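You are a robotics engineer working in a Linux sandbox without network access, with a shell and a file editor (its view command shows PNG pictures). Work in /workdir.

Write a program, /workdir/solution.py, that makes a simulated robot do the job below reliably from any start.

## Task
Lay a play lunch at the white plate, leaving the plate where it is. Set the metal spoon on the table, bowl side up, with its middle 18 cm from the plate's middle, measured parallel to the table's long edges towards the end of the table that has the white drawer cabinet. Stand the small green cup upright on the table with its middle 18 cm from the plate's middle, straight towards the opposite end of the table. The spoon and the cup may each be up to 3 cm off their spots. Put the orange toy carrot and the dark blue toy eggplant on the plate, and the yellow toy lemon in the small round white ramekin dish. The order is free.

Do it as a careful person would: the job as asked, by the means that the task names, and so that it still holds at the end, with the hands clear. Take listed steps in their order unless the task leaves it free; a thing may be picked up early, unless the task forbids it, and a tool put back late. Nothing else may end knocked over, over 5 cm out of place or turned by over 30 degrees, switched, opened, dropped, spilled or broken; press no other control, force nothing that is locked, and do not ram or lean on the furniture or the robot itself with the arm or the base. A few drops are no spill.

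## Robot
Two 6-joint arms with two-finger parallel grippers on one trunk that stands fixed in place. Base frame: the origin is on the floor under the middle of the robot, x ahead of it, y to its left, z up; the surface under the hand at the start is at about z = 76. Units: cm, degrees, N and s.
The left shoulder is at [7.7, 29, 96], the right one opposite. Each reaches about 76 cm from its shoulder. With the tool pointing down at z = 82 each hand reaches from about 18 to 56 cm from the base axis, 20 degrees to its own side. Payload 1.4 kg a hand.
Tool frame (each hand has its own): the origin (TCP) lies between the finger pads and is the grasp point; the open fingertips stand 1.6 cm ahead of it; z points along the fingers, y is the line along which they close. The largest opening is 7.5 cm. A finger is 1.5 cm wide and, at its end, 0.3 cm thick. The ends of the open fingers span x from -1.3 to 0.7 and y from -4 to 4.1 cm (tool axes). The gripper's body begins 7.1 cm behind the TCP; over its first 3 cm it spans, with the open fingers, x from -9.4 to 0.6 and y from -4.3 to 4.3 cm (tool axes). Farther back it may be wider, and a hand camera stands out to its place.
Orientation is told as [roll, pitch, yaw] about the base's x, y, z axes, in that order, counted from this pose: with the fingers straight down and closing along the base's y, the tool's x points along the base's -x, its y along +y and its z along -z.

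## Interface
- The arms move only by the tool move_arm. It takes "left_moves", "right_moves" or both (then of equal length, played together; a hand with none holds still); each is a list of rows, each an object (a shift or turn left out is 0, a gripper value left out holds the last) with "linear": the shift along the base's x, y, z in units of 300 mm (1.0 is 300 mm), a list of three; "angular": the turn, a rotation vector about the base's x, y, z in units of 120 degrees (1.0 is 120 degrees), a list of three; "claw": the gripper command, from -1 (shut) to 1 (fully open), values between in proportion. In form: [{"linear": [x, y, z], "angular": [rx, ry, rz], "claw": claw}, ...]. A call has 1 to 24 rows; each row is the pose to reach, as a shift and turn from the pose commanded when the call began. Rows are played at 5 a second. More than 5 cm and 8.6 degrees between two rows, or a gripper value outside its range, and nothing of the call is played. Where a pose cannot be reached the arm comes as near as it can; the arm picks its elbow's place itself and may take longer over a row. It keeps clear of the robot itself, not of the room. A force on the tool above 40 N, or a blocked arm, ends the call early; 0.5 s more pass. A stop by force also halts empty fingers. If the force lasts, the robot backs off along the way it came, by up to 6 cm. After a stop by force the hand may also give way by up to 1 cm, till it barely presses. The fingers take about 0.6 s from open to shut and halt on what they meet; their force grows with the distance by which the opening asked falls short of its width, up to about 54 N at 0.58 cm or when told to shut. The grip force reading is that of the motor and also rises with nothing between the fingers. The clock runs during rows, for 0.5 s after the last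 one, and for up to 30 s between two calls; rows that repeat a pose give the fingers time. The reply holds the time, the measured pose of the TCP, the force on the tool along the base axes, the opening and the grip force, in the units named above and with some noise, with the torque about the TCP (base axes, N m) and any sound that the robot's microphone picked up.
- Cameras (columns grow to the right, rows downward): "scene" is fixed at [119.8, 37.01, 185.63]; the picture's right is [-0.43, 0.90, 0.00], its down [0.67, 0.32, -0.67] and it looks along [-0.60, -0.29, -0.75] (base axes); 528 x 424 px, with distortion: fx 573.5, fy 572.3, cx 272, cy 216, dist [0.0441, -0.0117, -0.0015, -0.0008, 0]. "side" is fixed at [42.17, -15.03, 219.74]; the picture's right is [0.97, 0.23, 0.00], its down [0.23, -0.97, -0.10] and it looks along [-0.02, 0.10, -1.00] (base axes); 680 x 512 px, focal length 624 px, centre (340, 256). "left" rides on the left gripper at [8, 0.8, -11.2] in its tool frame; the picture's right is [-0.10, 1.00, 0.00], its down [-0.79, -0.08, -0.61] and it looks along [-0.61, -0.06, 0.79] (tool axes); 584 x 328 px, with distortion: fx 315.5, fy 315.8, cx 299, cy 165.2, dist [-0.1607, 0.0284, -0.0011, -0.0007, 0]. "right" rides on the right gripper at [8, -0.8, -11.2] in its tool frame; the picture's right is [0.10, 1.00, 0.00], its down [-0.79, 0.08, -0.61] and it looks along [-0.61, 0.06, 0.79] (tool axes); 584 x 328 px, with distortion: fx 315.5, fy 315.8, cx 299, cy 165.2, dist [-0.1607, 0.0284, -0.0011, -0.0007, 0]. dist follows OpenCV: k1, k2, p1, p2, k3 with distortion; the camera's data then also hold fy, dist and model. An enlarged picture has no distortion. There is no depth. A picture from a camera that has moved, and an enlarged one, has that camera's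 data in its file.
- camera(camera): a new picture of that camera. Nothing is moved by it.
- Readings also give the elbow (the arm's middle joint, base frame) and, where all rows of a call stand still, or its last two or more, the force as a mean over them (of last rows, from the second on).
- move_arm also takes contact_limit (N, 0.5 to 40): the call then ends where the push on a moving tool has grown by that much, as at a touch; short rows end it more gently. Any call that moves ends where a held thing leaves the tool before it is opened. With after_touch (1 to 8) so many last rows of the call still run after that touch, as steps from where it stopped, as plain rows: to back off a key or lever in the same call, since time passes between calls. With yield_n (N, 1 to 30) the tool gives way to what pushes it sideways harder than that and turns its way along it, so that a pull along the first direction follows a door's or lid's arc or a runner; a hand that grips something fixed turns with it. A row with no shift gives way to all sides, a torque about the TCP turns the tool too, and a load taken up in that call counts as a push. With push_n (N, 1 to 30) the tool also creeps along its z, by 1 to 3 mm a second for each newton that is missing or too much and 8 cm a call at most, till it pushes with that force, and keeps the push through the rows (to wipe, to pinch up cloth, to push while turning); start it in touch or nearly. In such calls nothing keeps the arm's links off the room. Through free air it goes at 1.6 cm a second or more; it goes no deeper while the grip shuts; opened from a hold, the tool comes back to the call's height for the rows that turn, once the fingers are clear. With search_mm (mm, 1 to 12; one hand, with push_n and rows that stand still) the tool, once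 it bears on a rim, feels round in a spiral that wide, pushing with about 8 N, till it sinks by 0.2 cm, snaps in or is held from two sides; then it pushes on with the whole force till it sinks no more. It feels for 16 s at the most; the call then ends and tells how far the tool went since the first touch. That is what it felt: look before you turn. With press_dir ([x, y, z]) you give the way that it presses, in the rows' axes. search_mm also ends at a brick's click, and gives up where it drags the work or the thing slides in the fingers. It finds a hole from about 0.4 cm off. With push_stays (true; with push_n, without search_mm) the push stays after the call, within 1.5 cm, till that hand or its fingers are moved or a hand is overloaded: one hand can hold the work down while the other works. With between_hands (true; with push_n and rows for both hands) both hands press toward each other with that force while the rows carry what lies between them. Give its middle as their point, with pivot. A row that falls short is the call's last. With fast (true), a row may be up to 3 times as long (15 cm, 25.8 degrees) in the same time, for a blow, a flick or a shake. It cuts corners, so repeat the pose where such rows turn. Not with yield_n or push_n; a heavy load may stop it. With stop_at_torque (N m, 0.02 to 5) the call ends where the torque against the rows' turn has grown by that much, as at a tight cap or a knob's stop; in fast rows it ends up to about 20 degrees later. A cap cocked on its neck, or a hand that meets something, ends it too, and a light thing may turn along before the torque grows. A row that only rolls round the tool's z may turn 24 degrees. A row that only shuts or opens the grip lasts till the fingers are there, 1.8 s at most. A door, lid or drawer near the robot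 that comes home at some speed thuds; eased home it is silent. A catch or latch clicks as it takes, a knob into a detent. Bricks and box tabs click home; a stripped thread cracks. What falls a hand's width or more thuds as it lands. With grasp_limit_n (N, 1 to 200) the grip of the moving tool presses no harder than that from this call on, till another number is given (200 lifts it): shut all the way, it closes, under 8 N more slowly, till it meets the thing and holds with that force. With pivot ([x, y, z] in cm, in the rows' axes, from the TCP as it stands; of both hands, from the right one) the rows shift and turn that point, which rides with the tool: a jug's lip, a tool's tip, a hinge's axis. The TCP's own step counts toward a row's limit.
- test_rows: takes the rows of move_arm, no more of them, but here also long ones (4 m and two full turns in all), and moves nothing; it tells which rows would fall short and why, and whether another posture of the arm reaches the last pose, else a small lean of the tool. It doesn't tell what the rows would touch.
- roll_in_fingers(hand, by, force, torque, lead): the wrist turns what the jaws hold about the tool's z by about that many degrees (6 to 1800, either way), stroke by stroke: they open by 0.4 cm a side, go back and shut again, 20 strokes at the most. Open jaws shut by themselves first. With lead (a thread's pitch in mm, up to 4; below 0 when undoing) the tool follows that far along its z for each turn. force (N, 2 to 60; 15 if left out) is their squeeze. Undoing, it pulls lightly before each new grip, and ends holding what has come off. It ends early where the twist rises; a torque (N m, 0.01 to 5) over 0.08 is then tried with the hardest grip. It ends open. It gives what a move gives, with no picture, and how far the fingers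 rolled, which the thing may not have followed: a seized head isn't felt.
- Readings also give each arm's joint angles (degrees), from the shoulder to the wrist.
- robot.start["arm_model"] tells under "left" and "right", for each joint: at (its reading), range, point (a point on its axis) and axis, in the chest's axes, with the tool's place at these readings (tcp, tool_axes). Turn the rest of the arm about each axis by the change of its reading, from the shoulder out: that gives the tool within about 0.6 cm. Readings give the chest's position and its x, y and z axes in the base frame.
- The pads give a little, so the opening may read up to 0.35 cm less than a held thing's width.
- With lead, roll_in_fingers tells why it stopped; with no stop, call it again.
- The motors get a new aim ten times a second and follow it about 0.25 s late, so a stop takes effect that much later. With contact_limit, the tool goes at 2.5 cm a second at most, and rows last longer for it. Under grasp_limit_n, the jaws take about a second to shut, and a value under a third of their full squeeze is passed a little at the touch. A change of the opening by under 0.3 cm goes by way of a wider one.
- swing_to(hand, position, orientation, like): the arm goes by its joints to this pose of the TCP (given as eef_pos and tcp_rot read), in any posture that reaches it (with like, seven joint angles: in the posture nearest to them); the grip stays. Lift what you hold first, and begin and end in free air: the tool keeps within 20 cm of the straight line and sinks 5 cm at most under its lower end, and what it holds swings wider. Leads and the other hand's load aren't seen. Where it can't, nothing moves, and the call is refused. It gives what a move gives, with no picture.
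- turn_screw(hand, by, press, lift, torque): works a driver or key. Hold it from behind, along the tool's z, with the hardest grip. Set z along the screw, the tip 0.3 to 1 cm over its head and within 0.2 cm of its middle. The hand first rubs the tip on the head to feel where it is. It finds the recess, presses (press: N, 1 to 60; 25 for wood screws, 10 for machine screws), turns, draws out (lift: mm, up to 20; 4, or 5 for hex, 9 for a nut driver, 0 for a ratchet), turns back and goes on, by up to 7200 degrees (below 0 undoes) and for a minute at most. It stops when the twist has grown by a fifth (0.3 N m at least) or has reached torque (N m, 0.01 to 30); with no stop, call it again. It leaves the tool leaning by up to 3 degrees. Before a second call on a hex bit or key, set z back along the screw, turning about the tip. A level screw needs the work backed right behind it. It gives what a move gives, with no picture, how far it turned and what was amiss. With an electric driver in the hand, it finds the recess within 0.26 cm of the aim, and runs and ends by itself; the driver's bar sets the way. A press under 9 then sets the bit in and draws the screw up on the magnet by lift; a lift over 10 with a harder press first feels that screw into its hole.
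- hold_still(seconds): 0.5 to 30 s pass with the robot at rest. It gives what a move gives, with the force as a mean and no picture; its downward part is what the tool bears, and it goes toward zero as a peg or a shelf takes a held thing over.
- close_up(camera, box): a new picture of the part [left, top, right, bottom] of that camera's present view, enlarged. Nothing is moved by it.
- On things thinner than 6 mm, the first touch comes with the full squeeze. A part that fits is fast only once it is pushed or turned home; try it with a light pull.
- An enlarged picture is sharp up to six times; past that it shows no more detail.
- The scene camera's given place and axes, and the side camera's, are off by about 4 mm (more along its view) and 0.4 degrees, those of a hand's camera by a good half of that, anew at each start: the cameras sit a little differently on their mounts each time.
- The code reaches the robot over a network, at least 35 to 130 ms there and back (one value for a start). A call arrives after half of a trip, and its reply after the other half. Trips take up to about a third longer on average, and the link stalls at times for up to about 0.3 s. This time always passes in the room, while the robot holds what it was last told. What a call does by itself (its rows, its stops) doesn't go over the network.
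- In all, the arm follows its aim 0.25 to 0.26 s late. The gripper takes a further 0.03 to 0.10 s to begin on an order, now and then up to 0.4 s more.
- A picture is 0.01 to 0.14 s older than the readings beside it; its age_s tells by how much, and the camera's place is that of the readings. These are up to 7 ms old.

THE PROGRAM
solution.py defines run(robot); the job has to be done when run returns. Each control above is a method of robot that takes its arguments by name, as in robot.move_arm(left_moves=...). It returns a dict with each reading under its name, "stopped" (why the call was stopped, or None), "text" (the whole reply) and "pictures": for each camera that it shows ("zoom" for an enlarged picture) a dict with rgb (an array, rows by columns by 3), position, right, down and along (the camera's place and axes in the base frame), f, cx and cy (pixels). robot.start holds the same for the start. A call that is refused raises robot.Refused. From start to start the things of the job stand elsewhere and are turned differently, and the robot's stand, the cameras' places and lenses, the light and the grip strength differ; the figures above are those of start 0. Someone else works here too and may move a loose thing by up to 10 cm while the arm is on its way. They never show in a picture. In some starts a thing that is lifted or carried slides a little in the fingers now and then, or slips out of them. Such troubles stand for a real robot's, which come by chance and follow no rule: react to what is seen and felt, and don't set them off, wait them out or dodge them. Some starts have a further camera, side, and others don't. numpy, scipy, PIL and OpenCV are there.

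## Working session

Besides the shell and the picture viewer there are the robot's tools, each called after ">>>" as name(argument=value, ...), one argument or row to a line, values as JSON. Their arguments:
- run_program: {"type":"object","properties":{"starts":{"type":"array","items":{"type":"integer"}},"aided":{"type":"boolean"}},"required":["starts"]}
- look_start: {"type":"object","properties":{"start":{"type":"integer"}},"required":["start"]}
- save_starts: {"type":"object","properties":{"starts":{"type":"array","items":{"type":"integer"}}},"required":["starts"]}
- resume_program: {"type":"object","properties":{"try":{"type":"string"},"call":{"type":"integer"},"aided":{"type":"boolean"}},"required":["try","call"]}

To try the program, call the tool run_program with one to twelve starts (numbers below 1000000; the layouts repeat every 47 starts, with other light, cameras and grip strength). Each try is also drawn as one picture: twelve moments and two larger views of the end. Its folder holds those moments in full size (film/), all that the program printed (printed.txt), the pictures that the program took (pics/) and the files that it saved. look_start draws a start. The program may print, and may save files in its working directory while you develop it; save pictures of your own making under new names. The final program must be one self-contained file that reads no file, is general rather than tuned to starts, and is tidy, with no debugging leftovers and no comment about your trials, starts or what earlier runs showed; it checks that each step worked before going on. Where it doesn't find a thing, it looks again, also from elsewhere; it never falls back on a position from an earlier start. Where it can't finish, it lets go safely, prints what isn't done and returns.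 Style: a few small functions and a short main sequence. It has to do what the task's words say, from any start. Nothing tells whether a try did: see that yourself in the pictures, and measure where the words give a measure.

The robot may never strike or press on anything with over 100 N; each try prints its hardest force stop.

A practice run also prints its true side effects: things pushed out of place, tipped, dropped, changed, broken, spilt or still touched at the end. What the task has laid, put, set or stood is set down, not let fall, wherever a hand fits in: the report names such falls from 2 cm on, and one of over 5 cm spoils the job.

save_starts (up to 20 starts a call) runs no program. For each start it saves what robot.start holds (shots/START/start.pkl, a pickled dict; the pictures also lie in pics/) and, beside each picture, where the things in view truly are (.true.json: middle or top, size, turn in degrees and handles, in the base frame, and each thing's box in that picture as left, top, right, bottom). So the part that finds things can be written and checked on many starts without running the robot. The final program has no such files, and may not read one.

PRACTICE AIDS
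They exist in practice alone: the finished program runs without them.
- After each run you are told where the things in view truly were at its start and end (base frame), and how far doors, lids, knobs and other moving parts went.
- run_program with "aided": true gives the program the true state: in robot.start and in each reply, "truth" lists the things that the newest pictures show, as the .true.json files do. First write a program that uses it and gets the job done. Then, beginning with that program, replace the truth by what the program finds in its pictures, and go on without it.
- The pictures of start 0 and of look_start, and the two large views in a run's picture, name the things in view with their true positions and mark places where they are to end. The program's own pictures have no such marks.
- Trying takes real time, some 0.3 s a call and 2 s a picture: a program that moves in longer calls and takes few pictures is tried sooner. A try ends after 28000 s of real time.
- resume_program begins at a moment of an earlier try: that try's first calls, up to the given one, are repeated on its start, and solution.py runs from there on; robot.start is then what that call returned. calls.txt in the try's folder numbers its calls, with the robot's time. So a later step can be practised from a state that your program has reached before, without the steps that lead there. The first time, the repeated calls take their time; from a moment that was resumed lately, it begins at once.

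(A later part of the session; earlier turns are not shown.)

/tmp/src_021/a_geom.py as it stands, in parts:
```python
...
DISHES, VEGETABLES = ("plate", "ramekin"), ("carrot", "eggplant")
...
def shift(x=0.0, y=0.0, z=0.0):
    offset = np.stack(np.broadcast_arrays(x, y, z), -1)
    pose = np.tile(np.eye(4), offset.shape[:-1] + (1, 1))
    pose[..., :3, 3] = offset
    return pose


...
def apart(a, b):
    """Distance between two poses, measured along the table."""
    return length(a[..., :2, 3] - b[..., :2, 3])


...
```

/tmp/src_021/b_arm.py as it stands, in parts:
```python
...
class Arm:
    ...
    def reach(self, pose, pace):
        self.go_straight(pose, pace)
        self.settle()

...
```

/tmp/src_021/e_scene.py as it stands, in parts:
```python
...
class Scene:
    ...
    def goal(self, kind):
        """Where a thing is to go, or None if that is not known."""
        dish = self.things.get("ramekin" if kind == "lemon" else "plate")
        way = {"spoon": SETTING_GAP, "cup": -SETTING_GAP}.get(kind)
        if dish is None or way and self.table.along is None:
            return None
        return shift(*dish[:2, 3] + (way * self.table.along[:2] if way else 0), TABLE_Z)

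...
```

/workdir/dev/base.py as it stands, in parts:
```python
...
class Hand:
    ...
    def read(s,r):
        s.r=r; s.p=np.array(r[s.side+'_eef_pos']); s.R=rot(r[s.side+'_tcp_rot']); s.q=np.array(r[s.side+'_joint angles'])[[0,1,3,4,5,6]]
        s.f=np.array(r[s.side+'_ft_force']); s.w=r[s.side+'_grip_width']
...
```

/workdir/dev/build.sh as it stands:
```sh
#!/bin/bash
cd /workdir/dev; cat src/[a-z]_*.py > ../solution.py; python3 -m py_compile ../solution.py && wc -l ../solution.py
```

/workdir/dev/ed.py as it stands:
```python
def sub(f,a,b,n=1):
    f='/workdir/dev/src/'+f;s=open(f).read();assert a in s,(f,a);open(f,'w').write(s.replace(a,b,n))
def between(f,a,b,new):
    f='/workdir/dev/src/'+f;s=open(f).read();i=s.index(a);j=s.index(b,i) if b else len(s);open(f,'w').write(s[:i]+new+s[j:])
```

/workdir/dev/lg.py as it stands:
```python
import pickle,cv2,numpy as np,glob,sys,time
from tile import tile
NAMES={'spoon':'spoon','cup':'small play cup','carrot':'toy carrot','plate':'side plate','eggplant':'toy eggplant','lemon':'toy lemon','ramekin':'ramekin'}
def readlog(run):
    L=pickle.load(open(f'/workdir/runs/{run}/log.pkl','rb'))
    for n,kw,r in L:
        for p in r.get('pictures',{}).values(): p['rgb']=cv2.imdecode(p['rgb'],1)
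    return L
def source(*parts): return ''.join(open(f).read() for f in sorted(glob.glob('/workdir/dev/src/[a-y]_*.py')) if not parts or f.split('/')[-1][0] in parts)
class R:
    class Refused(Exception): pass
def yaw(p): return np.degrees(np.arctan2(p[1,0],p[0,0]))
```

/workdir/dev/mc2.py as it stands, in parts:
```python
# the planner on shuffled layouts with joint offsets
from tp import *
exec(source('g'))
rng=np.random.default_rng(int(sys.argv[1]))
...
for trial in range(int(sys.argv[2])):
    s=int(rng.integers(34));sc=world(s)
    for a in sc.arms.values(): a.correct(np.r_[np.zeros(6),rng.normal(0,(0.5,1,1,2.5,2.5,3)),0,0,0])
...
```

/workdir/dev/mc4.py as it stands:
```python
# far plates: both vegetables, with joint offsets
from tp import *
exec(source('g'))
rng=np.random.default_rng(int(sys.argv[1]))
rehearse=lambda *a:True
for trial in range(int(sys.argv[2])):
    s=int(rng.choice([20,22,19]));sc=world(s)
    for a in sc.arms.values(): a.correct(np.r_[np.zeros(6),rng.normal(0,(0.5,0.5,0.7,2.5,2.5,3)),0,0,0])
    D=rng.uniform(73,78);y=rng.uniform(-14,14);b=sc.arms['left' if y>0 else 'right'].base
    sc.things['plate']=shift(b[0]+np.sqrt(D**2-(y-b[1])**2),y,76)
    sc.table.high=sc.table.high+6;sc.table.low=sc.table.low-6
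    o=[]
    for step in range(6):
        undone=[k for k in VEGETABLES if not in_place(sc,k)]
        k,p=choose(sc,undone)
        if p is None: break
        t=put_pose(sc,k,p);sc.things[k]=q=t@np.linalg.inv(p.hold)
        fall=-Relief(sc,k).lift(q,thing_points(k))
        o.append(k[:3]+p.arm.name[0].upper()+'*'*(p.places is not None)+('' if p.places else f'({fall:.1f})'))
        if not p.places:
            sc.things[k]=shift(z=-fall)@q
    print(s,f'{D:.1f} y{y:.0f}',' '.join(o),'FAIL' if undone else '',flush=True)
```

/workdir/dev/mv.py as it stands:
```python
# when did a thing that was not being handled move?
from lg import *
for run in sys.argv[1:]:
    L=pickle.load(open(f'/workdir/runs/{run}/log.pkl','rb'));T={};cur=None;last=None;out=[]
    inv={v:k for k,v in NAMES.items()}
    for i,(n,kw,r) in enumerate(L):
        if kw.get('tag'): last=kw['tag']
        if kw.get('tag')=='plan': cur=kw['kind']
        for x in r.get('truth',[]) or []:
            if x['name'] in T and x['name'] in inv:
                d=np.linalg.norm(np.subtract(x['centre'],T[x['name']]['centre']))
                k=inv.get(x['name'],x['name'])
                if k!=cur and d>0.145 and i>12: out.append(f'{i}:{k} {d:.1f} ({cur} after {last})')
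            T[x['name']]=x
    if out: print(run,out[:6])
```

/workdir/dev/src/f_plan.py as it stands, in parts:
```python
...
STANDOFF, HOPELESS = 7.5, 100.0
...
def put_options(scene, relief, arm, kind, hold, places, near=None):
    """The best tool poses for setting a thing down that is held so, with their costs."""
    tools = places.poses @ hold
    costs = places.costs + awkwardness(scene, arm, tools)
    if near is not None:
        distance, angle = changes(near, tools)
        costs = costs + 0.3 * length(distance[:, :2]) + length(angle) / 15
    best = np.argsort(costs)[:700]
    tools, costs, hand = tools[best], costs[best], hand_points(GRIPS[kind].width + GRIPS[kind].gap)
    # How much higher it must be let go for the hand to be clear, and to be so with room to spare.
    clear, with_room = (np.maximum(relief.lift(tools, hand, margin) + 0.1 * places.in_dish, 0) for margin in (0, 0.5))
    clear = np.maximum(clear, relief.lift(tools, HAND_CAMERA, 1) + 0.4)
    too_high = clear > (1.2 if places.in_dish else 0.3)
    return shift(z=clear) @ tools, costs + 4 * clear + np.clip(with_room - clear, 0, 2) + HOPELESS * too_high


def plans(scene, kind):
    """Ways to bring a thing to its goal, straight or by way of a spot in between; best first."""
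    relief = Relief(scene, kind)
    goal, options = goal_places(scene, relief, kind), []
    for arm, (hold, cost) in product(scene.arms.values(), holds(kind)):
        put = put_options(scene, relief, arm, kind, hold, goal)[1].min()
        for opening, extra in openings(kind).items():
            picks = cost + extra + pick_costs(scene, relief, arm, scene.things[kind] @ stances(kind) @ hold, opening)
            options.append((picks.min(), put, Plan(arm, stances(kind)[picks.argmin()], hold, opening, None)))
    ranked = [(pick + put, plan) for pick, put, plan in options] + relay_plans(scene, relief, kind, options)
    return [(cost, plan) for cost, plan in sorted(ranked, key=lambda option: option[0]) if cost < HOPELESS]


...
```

```bash
cd /workdir/dev; python3 - <<'E'
from ed import *
sub('f_plan.py','''    too_high = clear > (1.2 if places.in_dish else 0.3)
    return shift(z=clear) @ tools, costs + 4 * clear + np.clip(with_room - clear, 0, 2) + HOPELESS * too_high
''','''    fall = 4 * clear + 20 * (clear > 1.2) + HOPELESS * (clear > (3 if places.in_dish else 0.3))
    return shift(z=clear) @ tools, costs + fall + np.clip(with_room - clear, 0, 2)
''')
E
export OMP_NUM_THREADS=1; (timeout 400 python3 mc4.py 1 20 > o0.txt 2>&1 &) ; timeout 400 python3 mc4.py 2 20 > o1.txt 2>&1; sleep 20; cat o0.txt o1.txt | sort -k2 | tail -22;  python3 mc2.py 12 1 0
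```

```text
20 75.9 y-10 carL* carR(0.4) eggL* eggR(-0.0) 
20 76.0 y-7 carL* carR(0.4) eggL* eggR(1.0) 
20 76.0 y7 carR* carL(0.4) eggL* eggL(1.0) 
22 76.3 y-2 carL* carR(0.4) eggL* eggR(1.1) 
19 76.3 y-2 carR(0.4) eggR(1.1) 
22 76.3 y13 carL* carL(0.4) eggL* eggL(0.3) 
20 76.5 y-10 carL* carR(0.2) eggL* eggR(1.1) 
20 76.5 y-11 carL* carR(0.3) eggL* eggR(1.1) 
20 76.5 y11 carR* carL(0.3) eggL* eggL* eggL* eggL* FAIL
20 76.7 y-9 carL* carR(0.3) eggL* eggR(1.1) 
20 76.7 y4 carR* carL(0.3) eggL* eggL(1.1) 
19 76.8 y2 carL(0.3) eggR* eggL(1.3) 
22 76.9 y-6 carL* carR(0.1) eggL* eggL* eggL* eggL* FAIL
20 76.9 y6 carR* carL(0.1) eggL* eggL* eggL* eggL* FAIL
20 77.0 y4 carR* carL(0.2) eggL* eggL* eggL* eggL* FAIL
22 77.1 y-0 carL* carR(0.1) eggL* eggL(1.1) 
19 77.3 y10 carL(0.1) eggL* eggL* eggL* eggL* eggL* FAIL
20 77.3 y7 carR* carL(0.2) eggL* eggL* eggL* eggL* FAIL
20 77.3 y8 carR* carL(0.1) eggL* eggL* eggL* eggL* FAIL
19 77.8 y-9 carR(0.0) eggL* eggL* eggL* eggL* eggL* FAIL
22 77.8 y13 carL* carL(0.0) eggL* eggR* eggR* eggR* FAIL
20 77.9 y3 carR* carL(-0.0) eggL* eggL* eggL* eggL* FAIL
20 lemR carL cupL spoR eggL* eggL* eggL* eggL* eggL* eggL* eggL* eggL* ('FAIL', ['eggplant'], {'eggplant': ([40.0, 12.0], -57)})
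```

```bash
cd /workdir/dev; sed 's/undone=\[k for k in VEGETABLES if/undone=[k for k in VEGETABLES[::-1] if/' mc4.py > mc4r.py
export OMP_NUM_THREADS=1; (timeout 400 python3 mc4r.py 1 20 > o0.txt 2>&1 &) ; timeout 400 python3 mc4r.py 2 20 > o1.txt 2>&1; sleep 20; cat o0.txt o1.txt | sort -k2
```

```text
22 73.0 y9 eggL* eggL(-0.0) carL* carL(0.3) 
19 73.3 y13 eggL(-0.0) carL(0.5) 
19 73.3 y9 carL(0.3) eggL(0.1) 
22 73.6 y-11 eggL* eggR(0.4) carL* carR(0.5) 
22 73.7 y0 eggL* eggR(-0.0) carL* carR(0.4) 
20 74.0 y-7 eggL* eggR(-0.0) carL* carR(0.4) 
20 74.3 y-10 eggL* eggR(-0.0) carL* carR(0.4) 
22 74.4 y-10 eggL* eggR(-0.0) carL* carR(0.4) 
22 74.5 y3 eggL* eggL(-0.0) carL* carL(0.4) 
19 74.6 y-13 eggR(-0.0) carR(0.4) 
20 74.6 y-5 eggL* eggR(-0.0) carL* carR(0.4) 
20 74.6 y6 eggL(0.8) carR* carL(0.3) 
20 74.8 y-12 eggL* eggR(-0.0) carL* carR(0.4) 
19 74.9 y0 eggR(-0.0) carR(0.4) 
20 75.0 y13 eggL(0.8) carR* carL(0.4) 
20 75.3 y-4 eggL* eggR(-0.0) carL* carR(0.4) 
19 75.4 y11 carL(0.4) eggL(0.8) 
22 75.6 y-7 eggL* eggR(-0.0) carL* carR(0.3) 
20 75.9 y-10 eggL* eggR(-0.0) carL* carR(0.4) 
20 76.0 y-7 eggL* eggR(-0.0) carL* carR(0.4) 
20 76.0 y7 carR* carL(0.4) eggL* eggL(1.0) 
19 76.3 y-2 carR(0.4) eggR(1.1) 
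22 76.3 y-2 eggL* eggR(-0.0) carL* carR(1.6) 
22 76.3 y13 eggL* eggL(-0.0) carL* carL(1.6) 
20 76.5 y-10 eggL* eggR(-0.0) carL* carR(1.6) 
20 76.5 y-11 eggL* eggR(-0.0) carL* carR(1.6) 
20 76.5 y11 carR* carL(0.3) eggL* eggL* eggL* eggL* FAIL
20 76.7 y-9 eggL* eggR(-0.0) carL* carR(1.9) 
20 76.7 y4 eggL* eggL(-0.0) carR* carL(1.6) 
19 76.8 y2 carL(0.3) eggR* eggL(1.3) 
22 76.9 y-6 eggL* eggR(-0.0) carL* carR* carR* carR* FAIL
20 76.9 y6 eggL* eggL(-0.0) carR* carL(1.6) 
20 77.0 y4 eggL* eggL(-0.0) carR* carR* carR* carR* FAIL
22 77.1 y-0 eggL* eggR(1.1) carL* carR(1.8) 
19 77.3 y10 carL(0.1) eggL* eggL* eggL* eggL* eggL* FAIL
20 77.3 y7 carR* carL(0.2) eggL* eggL* eggL* eggL* FAIL
20 77.3 y8 carR* carL(0.1) eggL* eggL* eggL* eggL* FAIL
19 77.8 y-9 carR(0.0) eggL* eggL* eggL* eggL* eggL* FAIL
22 77.8 y13 eggL* eggL(1.1) carL* carL(1.6) 
20 77.9 y3 carR* carL(-0.0) eggL* eggL* eggL* eggL* FAIL
```

```bash
cd /workdir/dev; python3 - <<'E'
from ed import *
sub('f_plan.py','''        put = put_options(scene, relief, arm, kind, hold, goal)[1].min()
''','''        # An arm that barely reaches the plate would use up the only spot within reach.
        stretched = kind in VEGETABLES and apart(scene.goal(kind), shift(*arm.base)) > 75.5
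        put = put_options(scene, relief, arm, kind, hold, goal)[1].min() + 20 * stretched
''')
s=open('mc2.py').read()
s=s.replace("s=int(rng.integers(34));","s=int(rng.integers(34));s=int(rng.choice([20,20,22])) if os.environ.get('FAR') else s;").replace("from tp import *","from tp import *\nimport os")
open('mc2.py','w').write(s)
E
python3 mc2.py 12 1 0
export OMP_NUM_THREADS=1 FAR=1; (timeout 500 python3 mc2.py 21 30 > o0.txt 2>&1 &) ; timeout 500 python3 mc2.py 22 30 > o1.txt 2>&1; sleep 5; cat o0.txt o1.txt
```

```text
20 lemR cupL spoR eggR carL* carR 
22 lemR cupL spoR carR* carL eggL 
20 lemR eggR cupL spoR* spoR carL* carR 
20 carR lemR cupL spoR eggL* eggR 
22 carR lemR cupL eggL spoR* spoR 
20 lemR cupL carL* carR spoR eggL* eggR 
22 carR lemR cupL eggL* eggR spoL* spoR 
20 lemR eggR cupL spoR* spoR carL* carR 
20 lemR cupL carR spoR eggR 
22 carL lemR cupL spoR* spoR eggL* eggL 
20 lemR carR eggR cupL spoR 
20 carR lemR cupL spoR eggL* eggR 
20 lemR cupL carL* carR spoR eggL* eggR 
20 lemR cupL spoR carL* carR eggL* eggR 
20 lemR cupL spoR eggR carL* carR 
20 carR lemR cupL spoR eggL* eggR 
20 lemR eggR cupL spoR* spoR carL* carR 
22 carR lemR cupL spoR eggL* eggR 
22 lemR cupL carR* carL spoR* spoR eggL* eggL 
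22 lemR cupL carR* carL eggL* eggL spoL* spoR 
20 lemR eggR cupL spoR carL* carR 
22 carR lemR cupL spoR eggL* eggL 
20 lemR eggR cupL spoR carR* carR 
20 lemR cupL spoR eggR carL* carR 
20 lemR carR cupL spoR eggR 
20 lemR cupL spoR carL* carR eggR 
20 carR lemR cupL spoR eggL* eggR 
```

```bash
cd /workdir/dev; ./build.sh; python3 -c "
for s in [111882,546264, 637246, 473499, 594470, 946081, 724556, 313448, 420054, 397113, 148802, 1396]: print(s%47,end=' ')"
```

```text
1317 ../solution.py
22 30 20 21 14 18 4 5 15 10 0 33 
```

>>> run_program(
  starts=[111882,546264,637246,473499,594470,946081,724556,313448,420054,397113,148802,1396],
  aided=true,
)

```text
start 111882: the program ran to its end; ended at 412 s after 305 calls; force stops 0; side effects: none; picture: runs/024_start111882/film.png
truly, at the start (base frame, cm): spoon middle [33.5, -4.7, 76.9], turned -30.0 degrees; work table top [85.0, -25.0, 76.0], turned -90.0 degrees; small play cup middle [52.5, 35.2, 79.0], turned 164.0 degrees; toy carrot middle [29.9, 8.8, 78.0], turned 156.0 degrees; side plate middle [71.0, 1.3, 77.0], turned -90.0 degrees; toy eggplant middle [30.0, 28.0, 77.6], turned 155.0 degrees; toy lemon middle [41.0, -34.0, 78.5], turned 165.0 degrees; ramekin middle [57.8, -44.3, 78.3], turned 111.0 degrees
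truly, at the end (base frame, cm): spoon middle [70.6, -16.7, 76.9], turned 10.0 degrees; work table top [85.0, -25.0, 76.0], turned -90.0 degrees; small play cup middle [70.6, 19.4, 79.0], turned 155.0 degrees; toy carrot middle [67.4, 2.7, 78.6], turned -130.0 degrees; side plate middle [71.0, 1.3, 77.0], turned -90.0 degrees; toy eggplant middle [69.2, -1.1, 78.0], turned -143.0 degrees; toy lemon middle [57.7, -44.4, 79.3], turned 171.0 degrees; ramekin middle [57.7, -44.3, 78.3], turned 111.0 degrees
truly, parts that move: recorder power switch turns from -11 (shut) to 11 (open) degrees: -11 at the start, -11 to -11 on the way, -11 at the end
no side
The lunch is laid.
real 992 cpu 123 calls 382

start 546264: the program ran to its end; ended at 278 s after 214 calls; force stops 0; side effects: none; picture: runs/024_start546264/film.png
truly, at the start (base frame, cm): spoon middle [38.3, -19.7, 76.9], turned -30.0 degrees; work table top [85.0, -25.0, 76.0], turned -90.0 degrees; small play cup middle [47.2, 31.2, 79.0], turned -98.0 degrees; toy carrot middle [29.5, -0.4, 78.0], turned 93.0 degrees; side plate middle [56.1, 7.6, 77.0], turned -90.0 degrees; toy eggplant middle [42.0, 14.7, 77.6], turned -79.0 degrees; toy lemon middle [34.9, -33.7, 78.5], turned -155.0 degrees; ramekin middle [46.6, -33.9, 78.3], turned 175.0 degrees
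truly, at the end (base frame, cm): spoon middle [55.7, -10.4, 76.9], turned 0.0 degrees; work table top [85.0, -25.0, 76.0], turned -90.0 degrees; small play cup middle [56.3, 25.8, 79.0], turned -105.0 degrees; toy carrot middle [56.0, 10.6, 78.6], turned 176.0 degrees; side plate middle [56.1, 7.6, 77.0], turned -90.0 degrees; toy eggplant middle [55.6, 4.8, 78.2], turned -11.0 degrees; toy lemon middle [46.5, -33.9, 79.3], turned -180.0 degrees; ramekin middle [46.6, -33.9, 78.3], turned 175.0 degrees; recorder power switch middle [32.9, -87.9, 82.4], turned to -11.0 degrees (shut -11.0, open 11.0)
truly, parts that move: recorder power switch turns from -11 (shut) to 11 (open) degrees: -11 at the start, -11 to -11 on the way, -11 at the end
no side
The lunch is laid.
real 689 cpu 80 calls 264

start 637246: the program ran to its end; ended at 450 s after 322 calls; force stops 0; side effects: none; picture: runs/024_start637246/film.png
truly, at the start (base frame, cm): spoon middle [50.1, -17.9, 76.9], turned -30.0 degrees; work table top [90.0, -25.0, 76.0], turned -90.0 degrees; small play cup middle [38.3, 26.9, 79.0], turned -138.0 degrees; toy carrot middle [34.4, 0.5, 78.0], turned -161.0 degrees; side plate middle [75.5, -2.4, 77.0], turned -90.0 degrees; toy eggplant middle [43.3, 9.7, 77.6], turned -38.0 degrees; toy lemon middle [39.4, -30.2, 78.5], turned 122.0 degrees; ramekin middle [52.1, -33.6, 78.3], turned -108.0 degrees; recorder power switch middle [37.9, -87.9, 82.4], turned to -11.0 degrees (shut -11.0, open 11.0)
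truly, at the end (base frame, cm): spoon middle [75.4, -19.9, 76.9], turned 10.0 degrees; work table top [90.0, -25.0, 76.0], turned -90.0 degrees; small play cup middle [75.2, 15.1, 79.0], turned 169.0 degrees; toy carrot middle [71.4, -1.0, 78.6], turned -149.0 degrees; side plate middle [75.5, -2.4, 77.0], turned -90.0 degrees; toy eggplant middle [73.8, -5.5, 78.2], turned -147.0 degrees; toy lemon middle [52.3, -33.8, 79.3], turned 140.0 degrees; ramekin middle [52.1, -33.6, 78.3], turned -108.0 degrees
truly, parts that move: recorder power switch turns from -11 (shut) to 11 (open) degrees: -11 at the start, -11 to -11 on the way, -11 at the end
no side
The lunch is laid.
real 1057 cpu 121 calls 398

start 473499: the program ran to its end; ended at 296 s after 242 calls; force stops 0; side effects: none; picture: runs/024_start473499/film.png
truly, at the start (base frame, cm): spoon middle [27.6, -10.2, 76.9], turned -30.0 degrees; work table top [80.0, -20.0, 76.0], turned -90.0 degrees; small play cup middle [49.8, 36.4, 79.0], turned -64.0 degrees; toy carrot middle [32.6, 17.5, 78.0], turned 173.0 degrees; side plate middle [57.2, 18.8, 77.0], turned -90.0 degrees; toy eggplant middle [23.7, 25.2, 77.6], turned -171.0 degrees; toy lemon middle [38.7, -30.1, 78.5], turned -64.0 degrees; ramekin middle [49.8, -35.0, 78.3], turned 98.0 degrees
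truly, at the end (base frame, cm): spoon middle [55.4, 1.5, 76.9], turned -30.0 degrees; work table top [80.0, -20.0, 76.0], turned -90.0 degrees; small play cup middle [56.9, 36.6, 79.0], turned -66.0 degrees; toy carrot middle [57.0, 21.5, 78.6], turned -179.0 degrees; side plate middle [57.2, 18.8, 77.0], turned -90.0 degrees; toy eggplant middle [58.0, 15.2, 78.2], turned 51.0 degrees; toy lemon middle [49.7, -35.1, 79.3], turned 30.0 degrees; ramekin middle [49.8, -35.0, 78.3], turned 98.0 degrees; recorder power switch middle [27.9, -82.9, 82.4], turned to -11.0 degrees (shut -11.0, open 11.0)
truly, parts that move: recorder power switch turns from -11 (shut) to 11 (open) degrees: -11 at the start, -11 to -11 on the way, -11 at the end; tilt lock knob turns from 0 (shut) to 90 (open) degrees: 0 at the start, 0 to 0 on the way, 0 at the end
no side
The lunch is laid.
real 744 cpu 85 calls 308

start 594470: the program ran to its end; ended at 277 s after 218 calls; force stops 0; side effects: none; picture: runs/024_start594470/film.png
truly, at the start (base frame, cm): spoon middle [39.8, -7.1, 76.9], turned -30.0 degrees; work table top [90.0, -20.0, 76.0], turned -90.0 degrees; small play cup middle [44.4, 35.8, 79.0], turned 101.0 degrees; toy carrot middle [33.8, 9.4, 78.0], turned 61.0 degrees; side plate middle [70.3, 18.4, 77.0], turned -90.0 degrees; toy eggplant middle [44.2, 25.9, 77.6], turned -164.0 degrees; toy lemon middle [40.7, -22.7, 78.5], turned -28.0 degrees; ramekin middle [54.5, -37.2, 78.3], turned -62.0 degrees
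truly, at the end (base frame, cm): spoon middle [69.7, 0.3, 76.9], turned -21.0 degrees; work table top [90.0, -20.0, 76.0], turned -90.0 degrees; small play cup middle [70.2, 36.0, 79.0], turned 98.0 degrees; toy carrot middle [68.1, 15.4, 78.6], turned 164.0 degrees; side plate middle [70.3, 18.4, 77.0], turned -90.0 degrees; toy eggplant middle [70.7, 21.3, 78.2], turned 171.0 degrees; toy lemon middle [54.5, -37.2, 79.3], turned -20.0 degrees; ramekin middle [54.5, -37.2, 78.3], turned -62.0 degrees; recorder power switch middle [37.9, -82.9, 82.4], turned to -11.0 degrees (shut -11.0, open 11.0); memory stick middle [43.9, -82.9, 83.9], turned -90.0 degrees
truly, parts that move: recorder power switch turns from -11 (shut) to 11 (open) degrees: -11 at the start, -11 to -11 on the way, -11 at the end
The lunch is laid.
real 770 cpu 94 calls 267

start 946081: the program ran to its end; ended at 282 s after 223 calls; force stops 0; side effects: none; picture: runs/024_start946081/film.png
truly, at the start (base frame, cm): spoon middle [43.1, -8.5, 76.9], turned -30.0 degrees; work table top [85.0, -25.0, 76.0], turned -90.0 degrees; small play cup middle [45.8, 32.8, 79.0], turned -168.0 degrees; toy carrot middle [33.8, 5.2, 78.0], turned -116.0 degrees; side plate middle [68.5, 6.7, 77.0], turned -90.0 degrees; toy eggplant middle [30.6, 24.5, 77.6], turned -59.0 degrees; toy lemon middle [42.8, -25.4, 78.5], turned -153.0 degrees; ramekin middle [47.0, -39.7, 78.3], turned 109.0 degrees
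truly, at the end (base frame, cm): spoon middle [68.2, -11.4, 76.9], turned 10.0 degrees; work table top [85.0, -25.0, 76.0], turned -90.0 degrees; small play cup middle [68.2, 25.0, 79.0], turned -178.0 degrees; toy carrot middle [67.2, 3.2, 78.6], turned -151.0 degrees; side plate middle [68.5, 6.7, 77.0], turned -90.0 degrees; toy eggplant middle [67.1, 10.2, 78.2], turned -11.0 degrees; toy lemon middle [47.0, -39.8, 79.3], turned 139.0 degrees; ramekin middle [47.0, -39.7, 78.3], turned 109.0 degrees; recorder power switch middle [32.9, -87.9, 82.4], turned to -11.0 degrees (shut -11.0, open 11.0)
truly, parts that move: recorder power switch turns from -11 (shut) to 11 (open) degrees: -11 at the start, -11 to -11 on the way, -11 at the end
The lunch is laid.
real 747 cpu 89 calls 272

start 724556: the program ran to its end; ended at 276 s after 213 calls; force stops 0; side effects: none; picture: runs/024_start724556/film.png
truly, at the start (base frame, cm): spoon middle [42.8, -17.5, 76.9], turned -30.0 degrees; work table top [80.0, -25.0, 76.0], turned -90.0 degrees; small play cup middle [33.7, 34.0, 79.0], turned -98.0 degrees; toy carrot middle [27.0, 6.8, 78.0], turned 3.0 degrees; side plate middle [57.4, 13.5, 77.0], turned -90.0 degrees; toy eggplant middle [24.2, 13.9, 77.6], turned -167.0 degrees; toy lemon middle [24.5, -21.1, 78.5], turned 135.0 degrees; ramekin middle [42.2, -44.4, 78.3], turned -74.0 degrees
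truly, at the end (base frame, cm): spoon middle [57.4, -4.5, 76.9], turned 9.0 degrees; work table top [80.0, -25.0, 76.0], turned -90.0 degrees; small play cup middle [57.3, 31.2, 79.0], turned -111.0 degrees; toy carrot middle [54.1, 15.1, 78.6], turned 90.0 degrees; side plate middle [57.4, 13.5, 77.0], turned -90.0 degrees; toy eggplant middle [59.0, 17.0, 78.2], turned -76.0 degrees; toy lemon middle [42.2, -44.4, 79.3], turned 90.0 degrees; ramekin middle [42.2, -44.4, 78.3], turned -74.0 degrees; recorder power switch middle [27.9, -87.9, 82.4], turned to -11.0 degrees (shut -11.0, open 11.0); memory stick middle [33.9, -87.9, 83.9], turned -90.0 degrees
truly, parts that move: recorder power switch turns from -11 (shut) to 11 (open) degrees: -11 at the start, -11 to -11 on the way, -11 at the end
The lunch is laid.
real 763 cpu 92 calls 262

start 313448: the program ran to its end; ended at 374 s after 277 calls; force stops 0; side effects: none; picture: runs/024_start313448/film.png
truly, at the start (base frame, cm): spoon middle [27.9, -9.5, 76.9], turned -30.0 degrees; work table top [80.0, -30.0, 76.0], turned -90.0 degrees; small play cup middle [46.2, 15.4, 79.0], turned -54.0 degrees; toy carrot middle [29.8, 4.8, 78.0], turned 170.0 degrees; side plate middle [62.6, -3.8, 77.0], turned -90.0 degrees; toy eggplant middle [29.6, 25.1, 77.6], turned -152.0 degrees; toy lemon middle [34.7, -34.0, 78.5], turned 103.0 degrees; ramekin middle [47.2, -42.3, 78.3], turned -50.0 degrees
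truly, at the end (base frame, cm): spoon middle [62.6, -21.4, 76.9], turned -49.0 degrees; work table top [80.0, -30.0, 76.0], turned -90.0 degrees; small play cup middle [62.6, 14.1, 79.0], turned -48.0 degrees; toy carrot middle [61.1, -6.8, 78.6], turned -169.0 degrees; side plate middle [62.6, -3.8, 77.0], turned -90.0 degrees; toy eggplant middle [61.9, -0.4, 78.2], turned -179.0 degrees; toy lemon middle [46.7, -42.7, 79.3], turned 170.0 degrees; ramekin middle [47.1, -42.3, 78.3], turned -50.0 degrees
no side
Setback: the spoon is not where it was
The lunch is laid.
real 912 cpu 114 calls 343

start 420054: the program ran to its end; ended at 263 s after 197 calls; force stops 0; side effects: none; picture: runs/024_start420054/film.png
truly, at the start (base frame, cm): spoon middle [29.1, -14.0, 76.9], turned -30.0 degrees; work table top [80.0, -25.0, 76.0], turned -90.0 degrees; small play cup middle [43.1, 29.2, 79.0], turned -110.0 degrees; toy carrot middle [31.0, 8.4, 78.0], turned 77.0 degrees; side plate middle [54.5, 13.8, 77.0], turned -90.0 degrees; toy eggplant middle [25.4, 25.6, 77.6], turned 10.0 degrees; toy lemon middle [24.2, -37.0, 78.5], turned -66.0 degrees; ramekin middle [57.0, -36.7, 78.3], turned 84.0 degrees
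truly, at the end (base frame, cm): spoon middle [54.1, -4.0, 76.9], turned 140.0 degrees; work table top [80.0, -25.0, 76.0], turned -90.0 degrees; small play cup middle [54.5, 31.8, 79.0], turned -104.0 degrees; toy carrot middle [52.3, 16.7, 78.6], turned -170.0 degrees; side plate middle [54.5, 13.8, 77.0], turned -90.0 degrees; toy eggplant middle [56.1, 11.5, 78.2], turned -141.0 degrees; toy lemon middle [56.9, -36.5, 79.3], turned -20.0 degrees; ramekin middle [57.0, -36.5, 78.3], turned 83.0 degrees; recorder power switch middle [27.9, -87.9, 82.4], turned to -11.0 degrees (shut -11.0, open 11.0); memory stick middle [33.9, -87.9, 83.9], turned -90.0 degrees
truly, parts that move: recorder power switch turns from -11 (shut) to 11 (open) degrees: -11 at the start, -11 to -11 on the way, -11 at the end
no side
The lunch is laid.
real 679 cpu 79 calls 246

start 397113: the program ran to its end; ended at 348 s after 257 calls; force stops 0; side effects: none; picture: runs/024_start397113/film.png
truly, at the start (base frame, cm): spoon middle [31.5, -0.9, 76.9], turned -30.0 degrees; work table top [85.0, -20.0, 76.0], turned -90.0 degrees; small play cup middle [46.1, 40.0, 79.0], turned 28.0 degrees; toy carrot middle [27.7, 19.8, 78.0], turned 83.0 degrees; side plate middle [68.2, 11.7, 77.0], turned -90.0 degrees; toy eggplant middle [36.5, 33.7, 77.6], turned -99.0 degrees; toy lemon middle [34.5, -33.4, 78.5], turned -20.0 degrees; ramekin middle [46.5, -28.6, 78.3], turned -44.0 degrees
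truly, at the end (base frame, cm): spoon middle [68.1, -6.2, 76.9], turned 9.0 degrees; work table top [85.0, -20.0, 76.0], turned -90.0 degrees; small play cup middle [67.7, 30.1, 79.0], turned 12.0 degrees; toy carrot middle [66.6, 9.9, 78.6], turned 150.0 degrees; side plate middle [68.2, 11.7, 77.0], turned -90.0 degrees; toy eggplant middle [69.9, 14.6, 78.2], turned 142.0 degrees; toy lemon middle [46.3, -28.9, 79.3], turned -49.0 degrees; ramekin middle [46.3, -28.7, 78.3], turned -43.0 degrees; recorder power switch middle [32.9, -82.9, 82.4], turned to -11.0 degrees (shut -11.0, open 11.0)
truly, parts that move: recorder power switch turns from -11 (shut) to 11 (open) degrees: -11 at the start, -11 to -11 on the way, -11 at the end
The lunch is laid.
real 826 cpu 98 calls 315

start 148802: the program ran to its end; ended at 265 s after 198 calls; force stops 0; side effects: none; picture: runs/024_start148802/film.png
truly, at the start (base frame, cm): spoon middle [27.5, -14.7, 76.9], turned -30.0 degrees; work table top [80.0, -25.0, 76.0], turned -90.0 degrees; small play cup middle [38.2, 32.8, 79.0], turned 3.0 degrees; toy carrot middle [30.0, 13.8, 78.0], turned -17.0 degrees; side plate middle [50.9, 11.9, 77.0], turned -90.0 degrees; toy eggplant middle [27.1, 26.2, 77.6], turned 48.0 degrees; toy lemon middle [39.6, -35.5, 78.5], turned -78.0 degrees; ramekin middle [57.1, -35.5, 78.3], turned 142.0 degrees
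truly, at the end (base frame, cm): spoon middle [51.1, -5.8, 76.9], turned -10.0 degrees; work table top [80.0, -25.0, 76.0], turned -90.0 degrees; small play cup middle [50.9, 29.7, 79.0], turned 2.0 degrees; toy carrot middle [47.5, 10.5, 78.6], turned -100.0 degrees; side plate middle [50.9, 11.9, 77.0], turned -90.0 degrees; toy eggplant middle [53.8, 11.1, 78.2], turned 71.0 degrees; toy lemon middle [57.0, -35.6, 79.3], turned 1.0 degrees; ramekin middle [57.1, -35.5, 78.3], turned 142.0 degrees; recorder power switch middle [27.9, -87.9, 82.4], turned to -11.0 degrees (shut -11.0, open 11.0); memory stick middle [33.9, -87.9, 83.9], turned -90.0 degrees
truly, parts that move: recorder power switch turns from -11 (shut) to 11 (open) degrees: -11 at the start, -11 to -11 on the way, -11 at the end
no side
The lunch is laid.
real 703 cpu 88 calls 247

start 1396: the program ran to its end; ended at 316 s after 239 calls; force stops 0; side effects: none; picture: runs/024_start1396/film.png
truly, at the start (base frame, cm): spoon middle [32.6, -24.9, 76.9], turned -30.0 degrees; work table top [85.0, -30.0, 76.0], turned -90.0 degrees; small play cup middle [44.0, 17.9, 79.0], turned 86.0 degrees; toy carrot middle [34.0, 8.2, 78.0], turned 100.0 degrees; side plate middle [69.5, -6.3, 77.0], turned -90.0 degrees; toy eggplant middle [34.5, 25.5, 77.6], turned -118.0 degrees; toy lemon middle [37.9, -46.5, 78.5], turned -56.0 degrees; ramekin middle [58.6, -42.9, 78.3], turned -2.0 degrees
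truly, at the end (base frame, cm): spoon middle [68.4, -24.6, 76.9], turned 0.0 degrees; work table top [85.0, -30.0, 76.0], turned -90.0 degrees; small play cup middle [69.2, 11.8, 79.0], turned 90.0 degrees; toy carrot middle [69.9, -9.4, 78.6], turned 10.0 degrees; side plate middle [69.5, -6.3, 77.0], turned -90.0 degrees; toy eggplant middle [68.6, -3.4, 78.2], turned -167.0 degrees; toy lemon middle [58.4, -42.9, 79.3], turned -8.0 degrees; ramekin middle [58.6, -42.9, 78.3], turned -2.0 degrees
Setback: the spoon is not where it was
The lunch is laid.
real 791 cpu 97 calls 293
```

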